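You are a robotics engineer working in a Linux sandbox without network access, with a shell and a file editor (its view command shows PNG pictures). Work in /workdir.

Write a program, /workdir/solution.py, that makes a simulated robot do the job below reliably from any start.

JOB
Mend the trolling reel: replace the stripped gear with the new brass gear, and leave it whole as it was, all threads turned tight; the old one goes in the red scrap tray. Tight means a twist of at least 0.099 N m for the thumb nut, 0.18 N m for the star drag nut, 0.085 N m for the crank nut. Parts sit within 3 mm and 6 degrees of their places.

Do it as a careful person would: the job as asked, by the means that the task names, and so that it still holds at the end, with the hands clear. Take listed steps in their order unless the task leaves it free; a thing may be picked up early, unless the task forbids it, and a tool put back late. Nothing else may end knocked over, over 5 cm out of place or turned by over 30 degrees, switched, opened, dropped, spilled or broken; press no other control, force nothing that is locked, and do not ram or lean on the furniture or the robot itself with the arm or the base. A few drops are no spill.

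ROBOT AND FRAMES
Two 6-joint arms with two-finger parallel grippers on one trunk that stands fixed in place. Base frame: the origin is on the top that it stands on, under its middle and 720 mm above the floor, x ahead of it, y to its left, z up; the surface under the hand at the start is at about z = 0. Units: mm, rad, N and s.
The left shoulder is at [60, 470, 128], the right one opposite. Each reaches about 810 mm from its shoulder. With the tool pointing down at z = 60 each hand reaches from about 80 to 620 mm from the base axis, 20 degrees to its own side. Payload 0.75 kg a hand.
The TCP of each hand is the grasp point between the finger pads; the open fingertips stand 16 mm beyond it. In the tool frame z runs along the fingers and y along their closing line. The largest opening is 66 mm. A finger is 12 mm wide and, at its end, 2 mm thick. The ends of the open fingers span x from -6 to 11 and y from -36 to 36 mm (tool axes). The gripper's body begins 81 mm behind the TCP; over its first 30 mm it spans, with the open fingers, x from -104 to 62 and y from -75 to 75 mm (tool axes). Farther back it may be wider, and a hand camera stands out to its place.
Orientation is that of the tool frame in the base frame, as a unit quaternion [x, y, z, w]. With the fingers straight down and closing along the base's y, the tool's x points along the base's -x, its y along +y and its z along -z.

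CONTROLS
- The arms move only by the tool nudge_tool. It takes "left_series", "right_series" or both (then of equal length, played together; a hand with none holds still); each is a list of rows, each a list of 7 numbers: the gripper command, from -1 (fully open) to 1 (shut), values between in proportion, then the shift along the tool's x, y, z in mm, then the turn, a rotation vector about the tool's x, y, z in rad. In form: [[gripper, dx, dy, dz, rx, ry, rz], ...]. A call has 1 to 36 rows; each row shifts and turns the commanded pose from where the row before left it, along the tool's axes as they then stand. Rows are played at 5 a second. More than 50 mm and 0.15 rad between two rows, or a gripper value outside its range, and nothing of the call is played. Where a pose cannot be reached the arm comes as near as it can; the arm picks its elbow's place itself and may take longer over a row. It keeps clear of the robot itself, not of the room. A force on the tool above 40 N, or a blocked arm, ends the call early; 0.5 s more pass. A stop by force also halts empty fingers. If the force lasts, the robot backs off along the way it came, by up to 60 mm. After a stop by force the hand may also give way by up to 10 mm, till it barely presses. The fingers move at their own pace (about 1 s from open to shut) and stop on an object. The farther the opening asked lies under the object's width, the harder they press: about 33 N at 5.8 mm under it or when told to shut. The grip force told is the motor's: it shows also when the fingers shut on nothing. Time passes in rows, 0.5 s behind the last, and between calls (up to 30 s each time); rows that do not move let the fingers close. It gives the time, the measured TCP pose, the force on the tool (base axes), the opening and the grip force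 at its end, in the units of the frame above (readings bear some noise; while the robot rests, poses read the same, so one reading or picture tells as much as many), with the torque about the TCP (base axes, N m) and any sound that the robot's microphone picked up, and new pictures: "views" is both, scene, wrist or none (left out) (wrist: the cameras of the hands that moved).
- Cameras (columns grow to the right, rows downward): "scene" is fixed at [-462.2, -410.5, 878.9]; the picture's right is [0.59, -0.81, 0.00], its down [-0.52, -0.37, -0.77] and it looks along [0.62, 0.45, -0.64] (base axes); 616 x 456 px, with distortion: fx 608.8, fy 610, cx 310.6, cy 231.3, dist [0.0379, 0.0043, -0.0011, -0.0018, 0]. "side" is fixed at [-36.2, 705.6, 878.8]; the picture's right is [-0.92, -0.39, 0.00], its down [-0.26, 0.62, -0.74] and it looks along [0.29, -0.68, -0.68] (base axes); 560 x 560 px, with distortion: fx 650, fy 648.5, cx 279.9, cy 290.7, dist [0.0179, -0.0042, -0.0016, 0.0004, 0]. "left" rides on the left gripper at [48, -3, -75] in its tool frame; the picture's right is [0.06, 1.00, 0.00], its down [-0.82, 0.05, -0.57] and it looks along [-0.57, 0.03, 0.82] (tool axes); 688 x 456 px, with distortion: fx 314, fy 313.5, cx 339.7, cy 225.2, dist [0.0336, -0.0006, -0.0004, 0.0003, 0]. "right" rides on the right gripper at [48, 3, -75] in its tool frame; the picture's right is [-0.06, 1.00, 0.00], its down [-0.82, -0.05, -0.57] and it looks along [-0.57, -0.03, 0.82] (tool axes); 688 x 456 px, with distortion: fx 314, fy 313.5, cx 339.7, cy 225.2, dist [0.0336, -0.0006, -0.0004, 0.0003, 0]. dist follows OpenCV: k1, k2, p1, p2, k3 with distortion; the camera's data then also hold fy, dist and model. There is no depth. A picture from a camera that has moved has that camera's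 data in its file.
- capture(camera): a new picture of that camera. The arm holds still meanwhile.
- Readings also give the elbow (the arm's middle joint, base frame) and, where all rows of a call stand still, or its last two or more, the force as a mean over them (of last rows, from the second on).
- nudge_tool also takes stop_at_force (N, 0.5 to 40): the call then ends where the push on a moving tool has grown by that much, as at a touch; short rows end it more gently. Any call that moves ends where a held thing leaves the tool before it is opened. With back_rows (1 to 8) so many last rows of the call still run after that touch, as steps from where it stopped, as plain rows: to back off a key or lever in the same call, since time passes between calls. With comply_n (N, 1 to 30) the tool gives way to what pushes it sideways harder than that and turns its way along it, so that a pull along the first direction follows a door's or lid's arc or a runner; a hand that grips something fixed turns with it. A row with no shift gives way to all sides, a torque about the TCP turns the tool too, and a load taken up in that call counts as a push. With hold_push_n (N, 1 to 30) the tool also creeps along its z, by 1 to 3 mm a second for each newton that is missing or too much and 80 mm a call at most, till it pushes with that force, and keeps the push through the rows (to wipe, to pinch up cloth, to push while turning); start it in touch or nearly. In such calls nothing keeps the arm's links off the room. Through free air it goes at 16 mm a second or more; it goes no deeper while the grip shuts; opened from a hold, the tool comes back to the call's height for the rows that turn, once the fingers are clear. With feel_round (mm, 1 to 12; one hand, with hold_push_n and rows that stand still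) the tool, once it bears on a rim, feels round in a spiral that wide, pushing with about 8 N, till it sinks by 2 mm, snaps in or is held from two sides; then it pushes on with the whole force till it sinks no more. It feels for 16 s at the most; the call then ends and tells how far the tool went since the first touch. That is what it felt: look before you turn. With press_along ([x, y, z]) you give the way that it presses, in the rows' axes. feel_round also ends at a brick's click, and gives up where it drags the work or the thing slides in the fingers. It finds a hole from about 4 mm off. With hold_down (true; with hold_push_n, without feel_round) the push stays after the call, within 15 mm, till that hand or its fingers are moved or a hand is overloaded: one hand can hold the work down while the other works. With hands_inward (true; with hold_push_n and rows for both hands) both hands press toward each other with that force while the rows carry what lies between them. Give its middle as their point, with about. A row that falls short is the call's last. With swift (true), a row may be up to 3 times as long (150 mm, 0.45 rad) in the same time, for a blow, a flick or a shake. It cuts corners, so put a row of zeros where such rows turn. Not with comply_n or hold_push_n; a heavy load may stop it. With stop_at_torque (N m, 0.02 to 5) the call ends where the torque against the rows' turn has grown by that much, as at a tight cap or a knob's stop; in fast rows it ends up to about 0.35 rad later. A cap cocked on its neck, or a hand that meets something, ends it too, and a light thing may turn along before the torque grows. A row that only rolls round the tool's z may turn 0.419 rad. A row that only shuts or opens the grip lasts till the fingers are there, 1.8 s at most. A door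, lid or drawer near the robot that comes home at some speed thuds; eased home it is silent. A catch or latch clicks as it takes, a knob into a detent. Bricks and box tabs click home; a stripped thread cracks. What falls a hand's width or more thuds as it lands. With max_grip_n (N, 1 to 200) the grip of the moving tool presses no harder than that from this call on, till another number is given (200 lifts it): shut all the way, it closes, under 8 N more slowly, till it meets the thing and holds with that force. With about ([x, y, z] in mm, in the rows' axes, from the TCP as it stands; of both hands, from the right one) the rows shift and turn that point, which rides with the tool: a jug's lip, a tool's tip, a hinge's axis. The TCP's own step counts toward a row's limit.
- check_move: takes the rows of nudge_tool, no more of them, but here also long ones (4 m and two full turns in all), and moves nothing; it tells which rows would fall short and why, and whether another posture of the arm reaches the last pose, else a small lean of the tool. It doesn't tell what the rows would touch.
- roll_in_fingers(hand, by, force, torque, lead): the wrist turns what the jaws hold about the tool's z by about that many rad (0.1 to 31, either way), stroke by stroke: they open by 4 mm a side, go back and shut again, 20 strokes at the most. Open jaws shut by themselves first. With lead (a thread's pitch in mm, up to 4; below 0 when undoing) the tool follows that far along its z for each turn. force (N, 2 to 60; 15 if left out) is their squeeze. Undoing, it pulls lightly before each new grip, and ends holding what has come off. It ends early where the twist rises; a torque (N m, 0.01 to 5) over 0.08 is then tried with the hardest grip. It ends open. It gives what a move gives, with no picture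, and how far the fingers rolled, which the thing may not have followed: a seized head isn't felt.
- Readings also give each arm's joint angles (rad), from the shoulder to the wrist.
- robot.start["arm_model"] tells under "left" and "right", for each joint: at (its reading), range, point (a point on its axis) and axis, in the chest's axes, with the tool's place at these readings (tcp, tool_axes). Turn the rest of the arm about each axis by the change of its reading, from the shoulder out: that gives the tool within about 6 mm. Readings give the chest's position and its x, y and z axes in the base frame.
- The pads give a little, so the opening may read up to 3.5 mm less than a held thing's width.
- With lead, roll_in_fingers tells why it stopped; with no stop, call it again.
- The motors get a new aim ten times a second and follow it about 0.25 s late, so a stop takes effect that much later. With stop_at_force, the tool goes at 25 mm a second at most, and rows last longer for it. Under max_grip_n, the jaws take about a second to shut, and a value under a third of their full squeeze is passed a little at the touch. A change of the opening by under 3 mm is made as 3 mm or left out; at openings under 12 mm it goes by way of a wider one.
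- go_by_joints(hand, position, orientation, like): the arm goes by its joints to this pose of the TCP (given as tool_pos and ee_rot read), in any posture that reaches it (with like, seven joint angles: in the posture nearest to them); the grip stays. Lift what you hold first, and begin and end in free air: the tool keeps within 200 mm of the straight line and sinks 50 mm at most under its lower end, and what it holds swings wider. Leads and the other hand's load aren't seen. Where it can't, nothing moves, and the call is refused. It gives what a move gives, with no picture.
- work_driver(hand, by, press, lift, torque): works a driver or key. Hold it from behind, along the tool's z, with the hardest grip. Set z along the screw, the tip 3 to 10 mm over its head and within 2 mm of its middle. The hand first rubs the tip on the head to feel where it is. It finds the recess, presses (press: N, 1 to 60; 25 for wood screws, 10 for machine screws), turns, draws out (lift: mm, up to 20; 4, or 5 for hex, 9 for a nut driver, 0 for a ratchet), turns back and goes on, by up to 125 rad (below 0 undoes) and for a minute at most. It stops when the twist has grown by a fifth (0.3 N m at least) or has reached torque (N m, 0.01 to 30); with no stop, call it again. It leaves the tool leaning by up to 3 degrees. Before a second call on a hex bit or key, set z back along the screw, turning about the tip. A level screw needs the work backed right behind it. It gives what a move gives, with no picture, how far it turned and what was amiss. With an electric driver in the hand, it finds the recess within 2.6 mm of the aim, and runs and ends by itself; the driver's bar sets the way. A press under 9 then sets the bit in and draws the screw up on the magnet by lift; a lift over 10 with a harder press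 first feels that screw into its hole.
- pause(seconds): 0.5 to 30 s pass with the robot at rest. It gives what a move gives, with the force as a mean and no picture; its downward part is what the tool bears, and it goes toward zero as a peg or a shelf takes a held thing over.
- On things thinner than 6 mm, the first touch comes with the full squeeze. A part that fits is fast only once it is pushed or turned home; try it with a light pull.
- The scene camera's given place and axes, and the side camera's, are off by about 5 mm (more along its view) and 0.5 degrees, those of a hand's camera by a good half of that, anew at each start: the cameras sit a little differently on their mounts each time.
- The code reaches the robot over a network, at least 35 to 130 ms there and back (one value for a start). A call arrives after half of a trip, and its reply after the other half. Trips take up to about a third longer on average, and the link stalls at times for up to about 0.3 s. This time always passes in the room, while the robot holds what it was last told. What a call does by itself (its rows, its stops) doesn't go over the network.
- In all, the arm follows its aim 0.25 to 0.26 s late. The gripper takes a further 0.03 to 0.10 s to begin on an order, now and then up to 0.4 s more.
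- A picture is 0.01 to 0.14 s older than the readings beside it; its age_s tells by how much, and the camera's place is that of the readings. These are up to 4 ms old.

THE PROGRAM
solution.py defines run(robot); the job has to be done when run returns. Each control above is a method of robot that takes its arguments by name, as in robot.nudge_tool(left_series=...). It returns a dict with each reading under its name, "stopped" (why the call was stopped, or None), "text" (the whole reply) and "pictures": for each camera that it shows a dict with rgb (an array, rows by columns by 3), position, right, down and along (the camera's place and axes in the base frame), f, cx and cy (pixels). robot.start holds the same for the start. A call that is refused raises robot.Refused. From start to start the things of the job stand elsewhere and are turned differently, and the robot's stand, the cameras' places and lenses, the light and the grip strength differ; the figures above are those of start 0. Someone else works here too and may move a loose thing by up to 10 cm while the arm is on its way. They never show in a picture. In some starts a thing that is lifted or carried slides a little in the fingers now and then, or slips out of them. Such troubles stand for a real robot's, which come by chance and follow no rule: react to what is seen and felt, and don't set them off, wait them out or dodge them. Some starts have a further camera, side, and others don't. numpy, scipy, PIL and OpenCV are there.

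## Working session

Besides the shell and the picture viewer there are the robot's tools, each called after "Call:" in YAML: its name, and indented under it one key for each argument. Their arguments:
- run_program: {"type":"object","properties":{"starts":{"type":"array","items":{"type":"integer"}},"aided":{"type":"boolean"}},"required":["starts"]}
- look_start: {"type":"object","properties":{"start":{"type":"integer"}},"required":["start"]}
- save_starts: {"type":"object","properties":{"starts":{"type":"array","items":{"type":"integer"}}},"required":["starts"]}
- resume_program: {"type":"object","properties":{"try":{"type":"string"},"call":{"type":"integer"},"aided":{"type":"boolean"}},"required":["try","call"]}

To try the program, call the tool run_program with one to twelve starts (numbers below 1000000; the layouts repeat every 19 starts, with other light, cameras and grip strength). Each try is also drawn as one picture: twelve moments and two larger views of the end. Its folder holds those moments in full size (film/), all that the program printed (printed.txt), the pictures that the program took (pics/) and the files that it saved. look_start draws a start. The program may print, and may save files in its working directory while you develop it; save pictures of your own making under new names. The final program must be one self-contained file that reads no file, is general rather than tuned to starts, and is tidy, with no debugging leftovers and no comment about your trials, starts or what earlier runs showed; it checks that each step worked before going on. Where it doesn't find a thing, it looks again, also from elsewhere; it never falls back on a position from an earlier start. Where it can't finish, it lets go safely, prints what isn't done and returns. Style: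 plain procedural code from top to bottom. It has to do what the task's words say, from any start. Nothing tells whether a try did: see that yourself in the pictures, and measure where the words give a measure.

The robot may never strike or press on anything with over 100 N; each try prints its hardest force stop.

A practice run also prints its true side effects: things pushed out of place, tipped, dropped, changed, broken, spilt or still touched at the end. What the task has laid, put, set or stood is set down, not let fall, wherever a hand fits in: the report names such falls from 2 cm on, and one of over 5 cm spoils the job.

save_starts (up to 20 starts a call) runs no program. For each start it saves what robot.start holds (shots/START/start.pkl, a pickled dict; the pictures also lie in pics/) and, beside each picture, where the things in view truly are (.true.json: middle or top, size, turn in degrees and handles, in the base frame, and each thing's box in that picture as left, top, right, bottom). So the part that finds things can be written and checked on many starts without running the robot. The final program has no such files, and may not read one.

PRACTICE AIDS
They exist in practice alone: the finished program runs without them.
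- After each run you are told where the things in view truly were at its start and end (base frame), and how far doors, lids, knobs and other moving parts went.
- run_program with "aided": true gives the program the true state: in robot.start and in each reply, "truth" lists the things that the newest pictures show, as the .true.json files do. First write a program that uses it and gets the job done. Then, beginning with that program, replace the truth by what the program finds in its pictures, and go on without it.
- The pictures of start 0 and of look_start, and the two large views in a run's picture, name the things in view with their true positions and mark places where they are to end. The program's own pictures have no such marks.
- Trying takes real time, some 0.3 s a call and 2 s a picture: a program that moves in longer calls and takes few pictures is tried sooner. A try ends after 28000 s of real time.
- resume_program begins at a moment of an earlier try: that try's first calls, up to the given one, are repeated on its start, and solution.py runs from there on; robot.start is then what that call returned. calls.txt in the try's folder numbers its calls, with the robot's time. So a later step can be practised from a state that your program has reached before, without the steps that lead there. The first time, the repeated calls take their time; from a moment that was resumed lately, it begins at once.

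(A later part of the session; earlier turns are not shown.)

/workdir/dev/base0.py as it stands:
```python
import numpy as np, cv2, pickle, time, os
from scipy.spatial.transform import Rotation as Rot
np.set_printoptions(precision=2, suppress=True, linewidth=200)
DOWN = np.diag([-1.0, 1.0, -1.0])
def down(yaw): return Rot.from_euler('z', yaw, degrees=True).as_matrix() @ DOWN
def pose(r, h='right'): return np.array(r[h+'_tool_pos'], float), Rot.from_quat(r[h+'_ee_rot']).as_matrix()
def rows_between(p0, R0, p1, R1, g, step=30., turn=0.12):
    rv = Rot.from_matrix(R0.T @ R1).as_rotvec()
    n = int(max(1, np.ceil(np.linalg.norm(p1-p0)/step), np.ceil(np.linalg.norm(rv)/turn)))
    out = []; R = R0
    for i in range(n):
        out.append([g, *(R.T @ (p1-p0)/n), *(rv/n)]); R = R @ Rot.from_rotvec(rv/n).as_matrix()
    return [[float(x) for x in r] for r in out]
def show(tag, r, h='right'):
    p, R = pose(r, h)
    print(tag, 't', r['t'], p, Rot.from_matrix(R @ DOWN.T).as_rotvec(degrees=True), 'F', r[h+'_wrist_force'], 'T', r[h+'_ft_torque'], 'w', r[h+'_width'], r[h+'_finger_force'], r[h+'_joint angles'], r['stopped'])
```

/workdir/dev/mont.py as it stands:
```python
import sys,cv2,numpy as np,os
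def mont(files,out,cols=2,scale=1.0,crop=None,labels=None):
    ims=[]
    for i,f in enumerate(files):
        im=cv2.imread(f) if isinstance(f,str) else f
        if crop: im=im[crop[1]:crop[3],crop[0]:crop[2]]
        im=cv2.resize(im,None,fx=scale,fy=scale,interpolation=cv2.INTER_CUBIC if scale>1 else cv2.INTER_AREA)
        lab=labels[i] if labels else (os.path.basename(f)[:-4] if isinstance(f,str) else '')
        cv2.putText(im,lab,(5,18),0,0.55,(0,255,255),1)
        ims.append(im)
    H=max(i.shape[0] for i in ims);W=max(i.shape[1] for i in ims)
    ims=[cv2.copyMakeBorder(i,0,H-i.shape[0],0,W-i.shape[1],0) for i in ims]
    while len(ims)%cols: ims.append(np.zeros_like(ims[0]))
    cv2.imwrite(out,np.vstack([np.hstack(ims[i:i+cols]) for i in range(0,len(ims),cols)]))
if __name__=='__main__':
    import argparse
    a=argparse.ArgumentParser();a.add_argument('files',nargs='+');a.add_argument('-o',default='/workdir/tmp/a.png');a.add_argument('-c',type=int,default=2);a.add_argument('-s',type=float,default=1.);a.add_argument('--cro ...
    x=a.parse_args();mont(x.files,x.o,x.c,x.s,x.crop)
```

View /workdir/tmp/a.png

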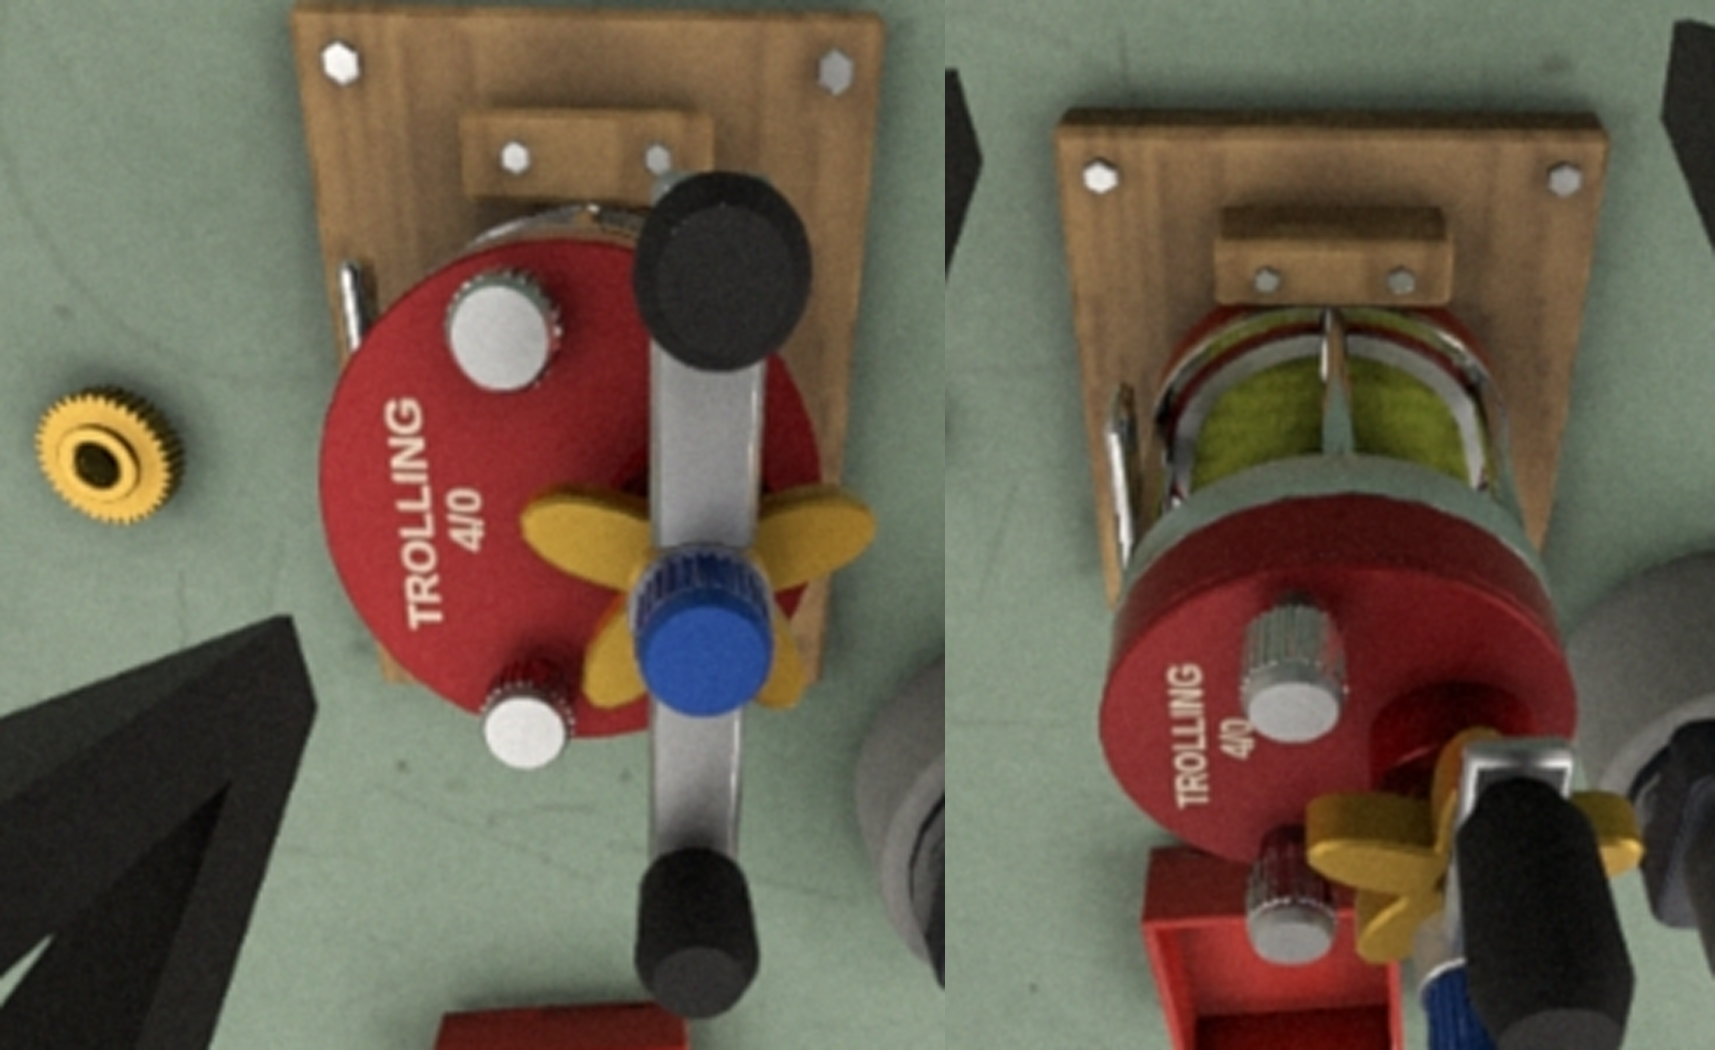

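```bash
cd /workdir; cat > dev/e2.py <<'E'
def run(robot):
    r = robot.start
    log = []
    th = {t['name']: t for t in r['truth']}
    c = np.array(th['crank nut']['centre'])
    p, R = pose(r)
    def go(p1, R1, g=-1, views='wrist'):
        nonlocal p, R, r
        p1 = np.array(p1, float)
        rows = rows_between(p, R, p1, R1, g) + [[g,0,0,0,0,0,0]]*2
        ck = robot.check_move(right_series=rows)['text']
        if 'every row' not in ck:
            print('skip', p1, ck); return
        r = robot.nudge_tool(right_series=rows, views=views)
        p, R = p1, R1
        print('cmd', p1, Rot.from_matrix(R1 @ DOWN.T).as_rotvec(degrees=True)); show('   ', r)
        r['cmd'] = (p1, R1)
        if views != 'none': log.append(r)
    def tl(yaw, rx=0, ry=0): return down(yaw) @ Rot.from_rotvec([rx, ry, 0], degrees=True).as_matrix()
    x, y = c[:2]
    go([p[0], p[1], 350], R, views='none')
    go([200, -250, 340], down(45), views='none')
    go([x+20, y-60, 300], down(60))
    go([x+20, y-40, 240], down(80))
    go([x, y, 200], down(80))
    go([x, y, 200], down(40))
    go([x, y, 200], down(0))
    go([x, y, 200], down(-40))
    go([x, y, 200], down(0))
    # play of single joints
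    for d in ([15,0,0], [-10,0,0], [0,15,0], [0,-15,0], [0,0,15]):
        go([x+d[0], y+d[1], 200+d[2]], down(0), views='none')
        go([x, y, 200], down(0))
    for rx, ry in ((6,0), (-6,0), (0,6), (0,-6)):
        go([x, y, 200], tl(0, rx, ry), views='none')
        go([x, y, 200], down(0))
    go([x+50, y, 210], tl(90))
    go([x+50, y, 210], tl(135))
    go([x+80, y, 210], tl(180))
    go([x+130, y, 190], tl(180))
    go([x+90, y-70, 190], tl(135))
    go([x+20, y-120, 190], tl(90))
    go([x+20, y-120, 120], tl(90))
    go([x+20, y-130, 60], tl(90, 0, -20))
    go([x+20, y-130, 200], tl(90), views='none')
    go([x+20, y-60, 210], tl(90, 10, 10))
    go([x+20, y+20, 210], tl(60, 0, 20))
    go([x+20, y+20, 260], tl(30, 0, 20))
    pickle.dump(log, open('log.pkl', 'wb'))
E
cat dev/base0.py dev/e2.py > solution.py
```

```text
(no output)
```

Call:
run_program:
  starts: [0,14,11]
  aided: true

```text
start 0: the program ran to its end; ended at 72 s after 78 calls; force stops 0; side effects: none; picture: runs/003_start0/film.png
truly, at the start (base frame, mm): new brass gear middle [245.0, -94.0, 8.0], turned -46.0 degrees; reel side cover middle [125.0, -110.0, 100.0], turned -90.0 degrees; reel crank middle [105.0, -110.0, 154.0], turned -90.0 degrees; thumb nut middle [133.0, -79.0, 113.0], turned -90.0 degrees; thumb nut middle [133.0, -141.0, 113.0], turned -90.0 degrees; star drag nut middle [105.0, -112.0, 123.0], turned -90.0 degrees; crank nut middle [105.0, -110.0, 153.0], turned -90.0 degrees; red scrap tray top [137.0, 147.0, 4.0], turned -85.0 degrees; rod handle leaflet middle [444.0, 630.0, 133.0], turned -90.0 degrees; reel leaflet middle [435.0, -146.0, 133.0], turned -107.0 degrees; reel seat middle [176.0, 765.0, 36.0], turned -74.0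 degrees; blue trim ring middle [40.0, 633.0, 4.0], turned -121.0 degrees
truly, at the end (base frame, mm): new brass gear middle [245.0, -94.0, 8.0], turned -46.0 degrees; reel side cover middle [125.0, -110.0, 100.0], turned -90.0 degrees; reel crank middle [105.0, -110.0, 154.0], turned -90.0 degrees; thumb nut middle [133.0, -79.0, 113.0], turned -90.0 degrees; thumb nut middle [133.0, -141.0, 113.0], turned -90.0 degrees; star drag nut middle [105.0, -112.0, 123.0], turned -90.0 degrees; crank nut middle [105.0, -110.0, 153.0], turned -90.0 degrees; red scrap tray top [137.0, 147.0, 4.0], turned -85.0 degrees; rod handle leaflet middle [444.0, 630.0, 133.0], turned -90.0 degrees; red scrap tray middle [137.0, 147.0, 13.0], turned -85.0 degrees; reel leaflet middle [435.0, -146.0, 133.0], turned -107.0 degrees; reel seat middle [176.0, 765.0, 36.0], turned -74.0 degrees; blue trim ring middle [40.0, 633.0, 4.0], turned -121.0 degrees
 0.023, 0.0, 1.66, -0.019, 1.473, 1.457] None
cmd [ 155. -110.  210.] [ 0.  0. 90.]
    t 48.1 [ 153.3 -112.   207.2] [-1.15 -0.13 90.16] F [-5.5, -13.2, -6.6] T [0.2, -0.13, -0.03] w 66.0 0.1 [1.325, 0.042, 0.0, 1.59, -0.017, 1.517, -0.248] None
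cmd [ 155. -110.  210.] [  0.   0. 135.]
    t 50.6 [ 154.5 -111.8  207.5] [ -1.32   0.29 135.07] F [-2.9, -10.3, -4.3] T [-0.02, -0.05, 0.01] w 66.0 0.0 [1.321, 0.042, 0.0, 1.588, -0.017, 1.517, -1.037] None
cmd [ 185. -110.  210.] [  0.   0. 180.]
    t 53.2 [ 184.2 -111.2  207. ] [ -0.72   0.9  179.88] F [-5.1, -14.2, -6.5] T [0.23, -0.11, -0.03] w 66.0 0.1 [1.244, 0.073, 0.0, 1.55, -0.014, 1.525, -1.895] None
cmd [ 235. -110.  190.] [  0.   0. 180.]
    t 54.8 [ 232.7 -110.9  187.5] [   0.54   -1.26 -179.99] F [-6.4, -12.1, -4.2] T [-0.13, 0.15, -0.06] w 66.0 0.0 [1.129, 0.143, 0.0, 1.525, -0.014, 1.482, -2.012] None
cmd [ 195. -180.  190.] [  0.   0. 135.]
    t 57.3 [ 196.9 -179.4  183.2] [ -0.88   1.9  135.32] F [7.3, 14.3, 2.8] T [-0.12, -0.04, 0.03] w 66.0 0.1 [1.138, -0.096, 0.0, 1.834, -0.014, 1.429, -1.223] None
cmd [ 125. -230.  190.] [ 0.  0. 90.]
    t 59.9 [ 126.7 -227.5  185.5] [-1.27  0.51 90.48] F [3.8, 13.2, 3.0] T [0.08, -0.14, 0.04] w 66.0 0.1 [1.314, -0.332, 0.0, 2.056, -0.014, 1.435, -0.264] None
cmd [ 125. -230.  120.] [ 0.  0. 90.]
    t 61.7 [ 126.3 -228.7  120.8] [-0.51 -0.64 90.4 ] F [0.2, 1.7, 7.3] T [-0.33, 0.06, 0.06] w 66.0 0.2 [1.312, -0.291, 0.0, 2.244, -0.014, 1.183, -0.262] None
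cmd [ 125. -240.   60.] [ 15.69 -15.69  89.  ]
    t 63.5 [ 126.7 -240.4   55.2] [ 14.32 -15.09  89.53] F [3.1, 13.1, -1.3] T [-0.34, 0.05, 0.1] w 66.0 0.0 [1.196, -0.391, 0.0, 2.62, 0.192, 0.614, -0.525] None
cmd [ 125. -240.  200.] [ 0.  0. 90.]
    t 65.7 [ 125.  -243.8  196.7] [-0.64 -0.25 89.84] F [-1.6, -11.0, -7.4] T [0.31, 0.05, 0.05] w 66.0 0.1 [1.3, -0.403, 0.0, 2.077, -0.012, 1.468, -0.269] None
cmd [ 125. -170.  210.] [-15.7   0.   89.5]
    t 67.4 [ 124.  -173.4  207.6] [-16.32   0.    89.38] F [-0.7, -13.7, -6.9] T [0.33, 0.12, 0.08] w 66.0 0.0 [1.487, -0.08, 0.0, 1.754, -0.195, 1.635, -0.08] None
cmd [125. -90. 210.] [-10.47  18.13  59.37]
    t 69.8 [125.2 -91.1 206.8] [-11.69  17.72  59.56] F [-4.0, -18.1, -8.1] T [0.3, -0.13, 0.0] w 66.0 0.0 [1.356, 0.319, 0.0, 1.25, 0.091, 1.913, 0.321] None
cmd [125. -90. 260.] [-5.24 19.54 29.69]
    t 72.0 [124.5 -86.6 242.2] [-7.93 20.06 29.62] F [1.6, 6.0, -4.2] T [-0.17, 0.01, 0.07] w 66.0 0.1 [1.29, 0.302, 0.0, 1.164, 0.243, 1.969, 0.827] None

start 14: the program ran to its end; ended at 66 s after 76 calls; force stops 0; side effects: none; picture: runs/003_start14/film.png
truly, at the start (base frame, mm): new brass gear middle [81.0, -200.0, 8.0], turned -152.0 degrees; reel side cover middle [125.0, -10.0, 100.0], turned -90.0 degrees; reel crank middle [105.0, -10.0, 154.0], turned -90.0 degrees; thumb nut middle [133.0, 21.0, 113.0], turned -90.0 degrees; thumb nut middle [133.0, -41.0, 113.0], turned -90.0 degrees; star drag nut middle [105.0, -12.0, 123.0], turned -90.0 degrees; crank nut middle [105.0, -10.0, 153.0], turned -90.0 degrees; red scrap tray top [20.0, 128.0, 4.0], turned -105.0 degrees; reel leaflet middle [483.0, -129.0, 133.0], turned -93.0 degrees; rod handle leaflet middle [444.0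, 730.0, 133.0], turned -90.0 degrees
truly, at the end (base frame, mm): new brass gear middle [81.0, -200.0, 8.0], turned -152.0 degrees; reel side cover middle [125.0, -10.0, 100.0], turned -90.0 degrees; reel crank middle [105.0, -10.0, 154.0], turned -90.0 degrees; thumb nut middle [133.0, 21.0, 113.0], turned -90.0 degrees; thumb nut middle [133.0, -41.0, 113.0], turned -90.0 degrees; star drag nut middle [105.0, -12.0, 123.0], turned -90.0 degrees; crank nut middle [105.0, -10.0, 153.0], turned -90.0 degrees; red scrap tray top [20.0, 128.0, 4.0], turned -105.0 degrees; red scrap tray middle [20.0, 128.0, 13.0], turned -105.0 degrees; reel leaflet middle [483.0, -129.0, 133.0], turned -93.0 degrees; rod handle leaflet middle [444.0, 730.0, 133.0], turned -90.0 degrees
. ] [-0.51 -0.13 90.16] F [-5.0, -21.1, -9.8] T [0.29, -0.09, -0.06] w 65.9 0.1 [1.372, 0.396, 0.0, 1.079, -0.007, 1.669, -0.202] None
cmd [155. -10. 210.] [  0.   0. 135.]
    t 49.4 [155.2  -9.7 210.6] [ -0.58  -0.29 134.82] F [-0.4, 1.3, 2.7] T [0.01, -0.07, -0.06] w 65.9 0.1 [1.372, 0.398, 0.0, 1.077, -0.01, 1.665, -0.984] None
cmd [185. -10. 210.] [  0.   0. 180.]
    t 51.9 [183.2 -11.2 211.5] [   0.72   -0.36 -180.  ] F [-7.8, -22.2, -10.8] T [0.31, -0.15, -0.02] w 65.9 0.0 [1.312, 0.421, 0.0, 1.037, -0.01, 1.682, -1.829] None
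cmd [235. -10. 190.] [  0.   0. 180.]
    t 53.4 [232.5 -12.5 189.6] [   0.54   -0.9  -180.  ] F [-8.2, -21.8, -6.7] T [-0.35, 0.03, -0.04] w 65.9 0.2 [1.215, 0.48, 0.0, 1.014, -0.01, 1.655, -1.929] None
cmd [195. -80. 190.] [  0.   0. 135.]
    t 56.0 [197.8 -78.1 179.7] [ -0.58   2.04 134.96] F [8.0, 19.5, 4.7] T [-0.34, 0.07, 0.03] w 65.9 0.0 [1.236, 0.215, 0.0, 1.452, -0.007, 1.503, -1.121] None
cmd [ 125. -130.  190.] [ 0.  0. 90.]
    t 58.5 [ 127.4 -126.6  183.7] [-1.15  0.64 90.32] F [4.3, 16.0, 2.7] T [0.16, 0.03, 0.05] w 65.9 0.1 [1.382, -0.007, 0.0, 1.73, -0.009, 1.44, -0.194] None
cmd [ 125. -130.  120.] [ 0.  0. 90.]
    t 60.2 [ 126.6 -129.   126. ] [ 0.   -0.89 90.32] F [0.0, 2.2, 7.3] T [-0.37, 0.08, 0.02] w 65.9 0.0 [1.382, 0.01, 0.0, 1.906, -0.009, 1.213, -0.192] None
cmd [ 125. -140.   60.] [ 15.69 -15.69  89.  ]
    t 62.0 [ 125.5 -139.4   55.6] [ 14.57 -15.08  89.19] F [2.3, 14.8, -2.7] T [-0.35, 0.04, 0.08] w 65.9 0.0 [1.333, -0.068, 0.0, 2.311, 0.131, 0.581, -0.34] None
cmd [ 125. -140.  200.] [ 0.  0. 90.]
    t 64.1 [ 126.7 -142.9  199.7] [-0.13 -0.76 89.84] F [-2.3, -13.8, -7.4] T [0.36, 0.02, 0.03] w 65.9 0.1 [1.374, -0.086, 0.0, 1.765, -0.007, 1.454, -0.194] None
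cmd [125. -70. 210.] [-15.7   0.   89.5]
    t 65.8 [125.5 -70.1 210.9] [-15.95  -0.38  89.57] F [-1.3, -19.8, -9.6] T [0.36, 0.02, 0.09] w 65.9 0.1 [1.503, 0.262, 0.0, 1.302, -0.195, 1.738, -0.086] None
skip [125.  10. 210.] right hand would fall short: row 6 (row 6: joint 5 at its end (1 is at the shoulder); short by 13.0 mm and 0.087 rad; no clear posture reaches the last pose from here; it does with the tool turned by [0.489, 0.122, -0.122] rad about the base axes)
skip [125.  10. 260.] right hand would fall short: row 8, 9, 10 (row 8: joint 5 at its end (1 is at the shoulder); short by 9.0 mm and 0.087 rad; no clear posture reaches the last pose from here; it does with the tool turned by [0.436, 0.244, -0.175] rad about the base axes)

start 11: the program ran to its end; ended at 67 s after 78 calls; force stops 0; side effects: none; picture: runs/003_start11/film.png
truly, at the start (base frame, mm): new brass gear middle [228.0, -207.0, 8.0], turned -160.0 degrees; reel side cover middle [125.0, -110.0, 100.0], turned -90.0 degrees; reel crank middle [105.0, -110.0, 154.0], turned -90.0 degrees; thumb nut middle [133.0, -79.0, 113.0], turned -90.0 degrees; thumb nut middle [133.0, -141.0, 113.0], turned -90.0 degrees; star drag nut middle [105.0, -112.0, 123.0], turned -90.0 degrees; crank nut middle [105.0, -110.0, 153.0], turned -90.0 degrees; red scrap tray top [136.0, 54.0, 4.0], turned -93.0 degrees; rod handle leaflet middle [444.0, 630.0, 133.0], turned -90.0 degrees; reel leaflet middle [420.0, -155.0, 133.0], turned -100.0 degrees; reel seat middle [176.0, 765.0, 36.0], turned -74.0 degrees; blue trim ring middle [40.0, 633.0, 4.0], turned -121.0 degrees
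truly, at the end (base frame, mm): new brass gear middle [228.0, -207.0, 8.0], turned -160.0 degrees; reel side cover middle [125.0, -110.0, 100.0], turned -90.0 degrees; reel crank middle [105.0, -110.0, 154.0], turned -90.0 degrees; thumb nut middle [133.0, -79.0, 113.0], turned -90.0 degrees; thumb nut middle [133.0, -141.0, 113.0], turned -90.0 degrees; star drag nut middle [105.0, -112.0, 123.0], turned -90.0 degrees; crank nut middle [105.0, -110.0, 153.0], turned -90.0 degrees; red scrap tray top [136.0, 54.0, 4.0], turned -93.0 degrees; red scrap tray middle [136.0, 54.0, 13.0], turned -93.0 degrees; rod handle leaflet middle [444.0, 630.0, 133.0], turned -90.0 degrees; reel leaflet middle [420.0, -155.0, 133.0], turned -100.0 degrees; reel seat middle [176.0, 765.0, 36.0], turned -74.0 degrees; blue trim ring middle [40.0, 633.0, 4.0], turned -121.0 degrees
[1.452, 0.024, 0.0, 1.656, -0.01, 1.477, 1.449] None
cmd [ 155. -110.  210.] [ 0.  0. 90.]
    t 44.2 [ 154.9 -111.5  207.1] [-0.89  0.   90.  ] F [-4.5, -13.2, -7.3] T [0.44, -0.1, 0.0] w 66.1 0.0 [1.319, 0.045, 0.0, 1.585, -0.012, 1.52, -0.251] None
cmd [ 155. -110.  210.] [  0.   0. 135.]
    t 46.6 [ 155.5 -111.2  207.8] [ -0.88   0.44 134.82] F [-2.8, -7.5, -2.6] T [-0.02, -0.03, 0.0] w 66.1 0.1 [1.318, 0.045, 0.0, 1.585, -0.012, 1.52, -1.037] None
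cmd [ 185. -110.  210.] [  0.   0. 180.]
    t 49.1 [ 185.3 -112.6  206.7] [ -0.9    0.9  179.88] F [-5.9, -13.2, -5.6] T [0.04, -0.09, 0.01] w 66.1 0.1 [1.241, 0.07, 0.0, 1.557, -0.014, 1.522, -1.897] None
cmd [ 235. -110.  190.] [  0.   0. 180.]
    t 50.5 [ 234.8 -113.1  189.4] [ -0.72   1.44 179.88] F [-6.1, -12.6, -3.0] T [-0.37, 0.08, -0.02] w 66.1 0.0 [1.122, 0.14, 0.0, 1.525, -0.014, 1.487, -2.018] None
cmd [ 195. -180.  190.] [  0.   0. 135.]
    t 53.0 [ 197.9 -178.8  182.2] [ -0.73   2.19 135.17] F [7.6, 13.7, 4.4] T [-0.36, 0.26, 0.02] w 66.1 0.2 [1.136, -0.089, 0.0, 1.829, -0.012, 1.433, -1.223] None
cmd [ 125. -230.  190.] [ 0.  0. 90.]
    t 55.5 [ 128.4 -227.5  185.5] [-1.15  0.38 90.  ] F [5.0, 12.7, 1.9] T [0.36, -0.24, 0.07] w 66.1 0.1 [1.306, -0.332, 0.0, 2.056, -0.012, 1.433, -0.265] None
cmd [ 125. -230.  120.] [ 0.  0. 90.]
    t 57.1 [ 127.4 -230.   122.4] [-0.51 -0.64 90.16] F [-0.6, 0.7, 8.2] T [-0.46, 0.03, 0.0] w 66.1 0.1 [1.306, -0.295, 0.0, 2.243, -0.012, 1.19, -0.265] None
cmd [ 125. -240.   60.] [ 15.69 -15.69  89.  ]
    t 58.7 [ 127.7 -241.5   56.3] [ 14.57 -14.95  89.2 ] F [3.6, 13.1, -1.3] T [-0.37, 0.13, 0.14] w 66.1 0.2 [1.185, -0.396, 0.0, 2.621, 0.202, 0.62, -0.538] None
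cmd [ 125. -240.  200.] [ 0.  0. 90.]
    t 60.8 [ 126.2 -241.8  197.4] [-0.64 -0.13 89.92] F [-0.3, -10.2, -7.9] T [0.4, 0.03, 0.05] w 66.1 0.0 [1.297, -0.394, 0.0, 2.068, -0.01, 1.471, -0.272] None
cmd [ 125. -170.  210.] [-15.7   0.   89.5]
    t 62.5 [ 124.9 -173.5  207.9] [-16.2   -0.13  89.31] F [0.3, -14.0, -7.0] T [0.4, 0.12, 0.09] w 66.1 0.0 [1.484, -0.08, 0.0, 1.754, -0.195, 1.634, -0.082] None
cmd [125. -90. 210.] [-10.47  18.13  59.37]
    t 64.7 [125.2 -92.4 206.8] [-11.34  17.85  59.46] F [-4.4, -17.7, -7.7] T [0.41, -0.2, 0.02] w 66.1 0.1 [1.354, 0.314, 0.0, 1.258, 0.094, 1.909, 0.318] None
cmd [125. -90. 260.] [-5.24 19.54 29.69]
    t 66.8 [125.9 -86.  243.2] [-7.69 19.93 29.48] F [-0.1, -0.3, -7.9] T [0.4, -0.22, -0.06] w 66.1 0.0 [1.286, 0.302, 0.0, 1.159, 0.243, 1.969, 0.827] None
```

```bash
cd /workdir; python3 -c "
import pickle,sys
sys.path.insert(0,'dev')
from mont import mont
L=pickle.load(open('runs/003_start11/log.pkl','rb'))
print(len(L))
idx=[0,1,2,5,6,16,18,19,22,23,24,25]
mont([L[i]['pictures']['right']['rgb'][:,:,::-1].copy() for i in idx],'tmp/a.png',4,0.68,labels=[str(i) for i in idx])
"
```

```text
27
```

View /workdir/tmp/a.png

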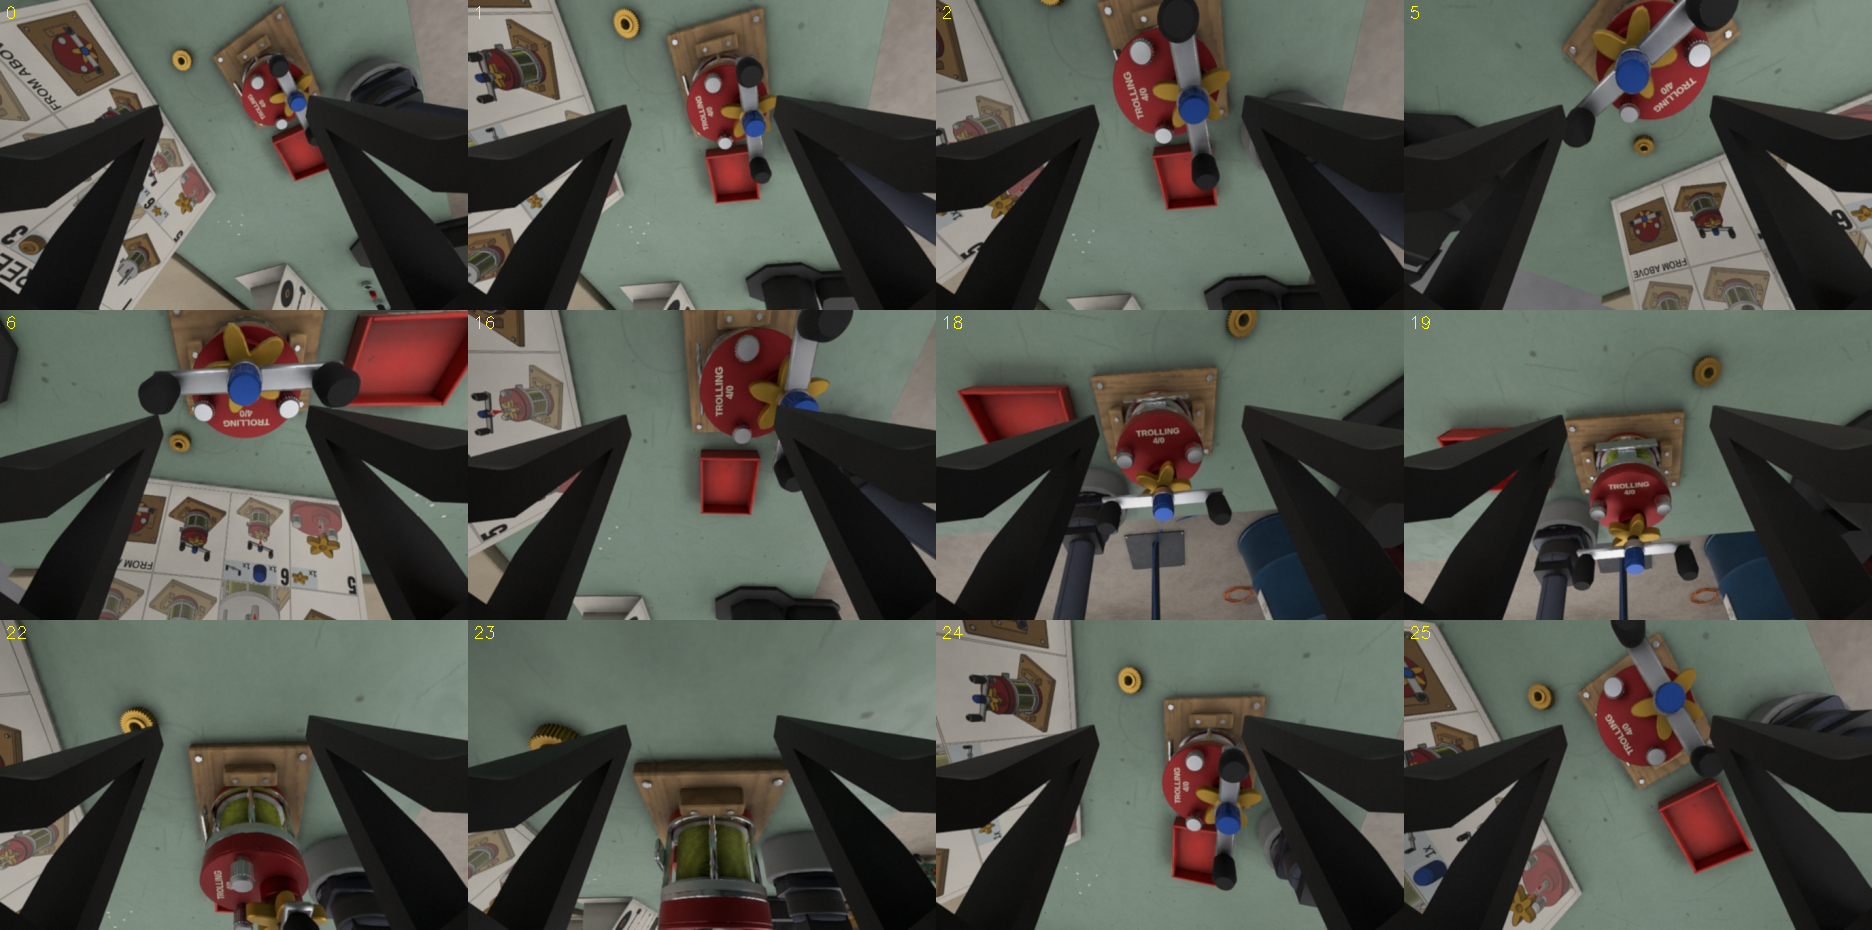

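```bash
cd /workdir; cat > tmp/t.py <<'E'
import pickle,cv2,numpy as np
from scipy.optimize import least_squares
from scipy.spatial.transform import Rotation as Rot
np.set_printoptions(precision=1,suppress=True)
L=pickle.load(open('runs/002_start0/log.pkl','rb'))
def K(p): return np.array([[p['f'],0,p['cx']],[0,p['fy'],p['cy']],[0,0,1]])
A=L[4]['pictures']['right'];B=L[6]['pictures']['right']
a=lambda u,v:((u+.5)/3.5-.5+150,(v+.5)/3.5-.5)
b=lambda u,v:((u-945+.5)/3.5-.5+230,(v+.5)/3.5-.5+156)
pts={'t1':(a(500,338),b(1292,710),(133,-141,122)),'t2':(a(525,733),b(1291,938),(133,-79,122)),'blue':(a(705,657),None,(105,-110,160)),
'k1':(a(720,280),None,(105,-153,170)),'k2':(a(697,980),None,(105,-67,170)),
'c1':(a(293,13),b(1057,125),None),'c2':(a(885,20),b(1608,130),None),'c1b':(None,b(1068,108),None),
's1':(a(341,63),b(1100,177),None),'s2':(a(836,72),b(1565,180),None),'s3':(a(514,158),b(1266,281),None),'s4':(a(658,160),b(1401,283),None),
'b1':(a(460,120),b(1215,238),None),'b2':(a(714,122),b(1452,240),None),'b3':(a(464,197),b(1217,303),None),
'T':(a(426,630),b(1192,808),(np.nan,np.nan,104)),'G':(a(404,397),b(1183,664),(np.nan,np.nan,104)),'gear':(a(98,462),None,(245,-94,16))}
names=list(pts)
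def cam(p,x):
    R=np.array([p['right'],p['down'],p['along']]).T
    return Rot.from_rotvec(x[:3]).as_matrix()@R,p['position']+x[3:]
def res(x):
    r=[]
    P=x[12:].reshape(-1,3)
    for i,n in enumerate(names):
        for j,p in enumerate((A,B)):
            if pts[n][j] is None: continue
            R,t=cam(p,x[6*j:6*j+6])
            uv=cv2.projectPoints((P[i]-t)@R,np.zeros(3),np.zeros(3),K(p),p['dist'])[0].ravel()
            r+=list(uv-pts[n][j])
        if pts[n][2]: r+=list(np.nan_to_num(P[i]-pts[n][2])*np.array([3,.1 if n[0]=='k' else 3,3]))
    r+=list(x[:12]*np.array(([30]*3+[.1]*3)*2))
    r.append(P[names.index('c1b'),2])
    return r
x=least_squares(res,np.r_[np.zeros(12),np.tile([125,-140,30],len(names))]).x
print(np.degrees(x[:3]),x[3:6],np.degrees(x[6:9]),x[9:12],np.std(res(x)))
for n,P in zip(names,x[12:].reshape(-1,3)): print(n,P-[125,-110,0])
E
python3 tmp/t.py
```

```text
[-2.6  1.1  4.1] [ 10.4 -11.1   2.5] [-2.6  1.2  3.5] [  6.2 -10.3   3.6] 0.4601900778833337
t1 [  7.8 -30.9 122. ]
t2 [  8.1  31.1 122. ]
blue [-20.   -0.1 159.9]
k1 [-20.  -44.1 170. ]
k2 [-19.9  43.7 170. ]
c1 [ 60.5 -72.1   6. ]
c2 [-60.1 -71.6   8.1]
c1b [ 58.9 -73.5  -0. ]
s1 [ 50.3 -63.7  14.4]
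s2 [-50.2 -62.9  14.8]
s3 [ 14.4 -48.5  32.5]
s4 [-14.  -48.3  33.2]
b1 [ 25.4 -54.5  25. ]
b2 [-25.1 -54.5  26.1]
b3 [ 25.2 -41.6  30.5]
T [ 26.9  20.8 104.1]
G [ 26.  -18.8 104. ]
gear [120.  16.  16.]
```

```bash
cd /workdir
cat > tmp/t.py <<'E'
import pickle,cv2,numpy as np
L=pickle.load(open('runs/002_start0/log.pkl','rb'))
M=pickle.load(open('runs/003_start0/log.pkl','rb'))
z=lambda im,x,y,w,h,s: cv2.resize((255*(im[y:y+h,x:x+w,::-1]/255.)**.55).astype(np.uint8),None,fx=s,fy=s,interpolation=cv2.INTER_CUBIC)
a=L[6]['pictures']['right']['rgb']
top=np.hstack([z(a,130,150,140,150,4),z(a,410,150,140,150,4),z(L[8]['pictures']['right']['rgb'],270,150,140,150,4)])
bot=np.hstack([z(M[23]['pictures']['right']['rgb'],200,186,300,270,2.6),z(M[19]['pictures']['right']['rgb'],200,130,346,270,2.6)])
cv2.imwrite('tmp/a.png',np.vstack([top[:,:1679],bot[:,:1679]]))
E
python3 tmp/t.py
```

```text
(no output)
```

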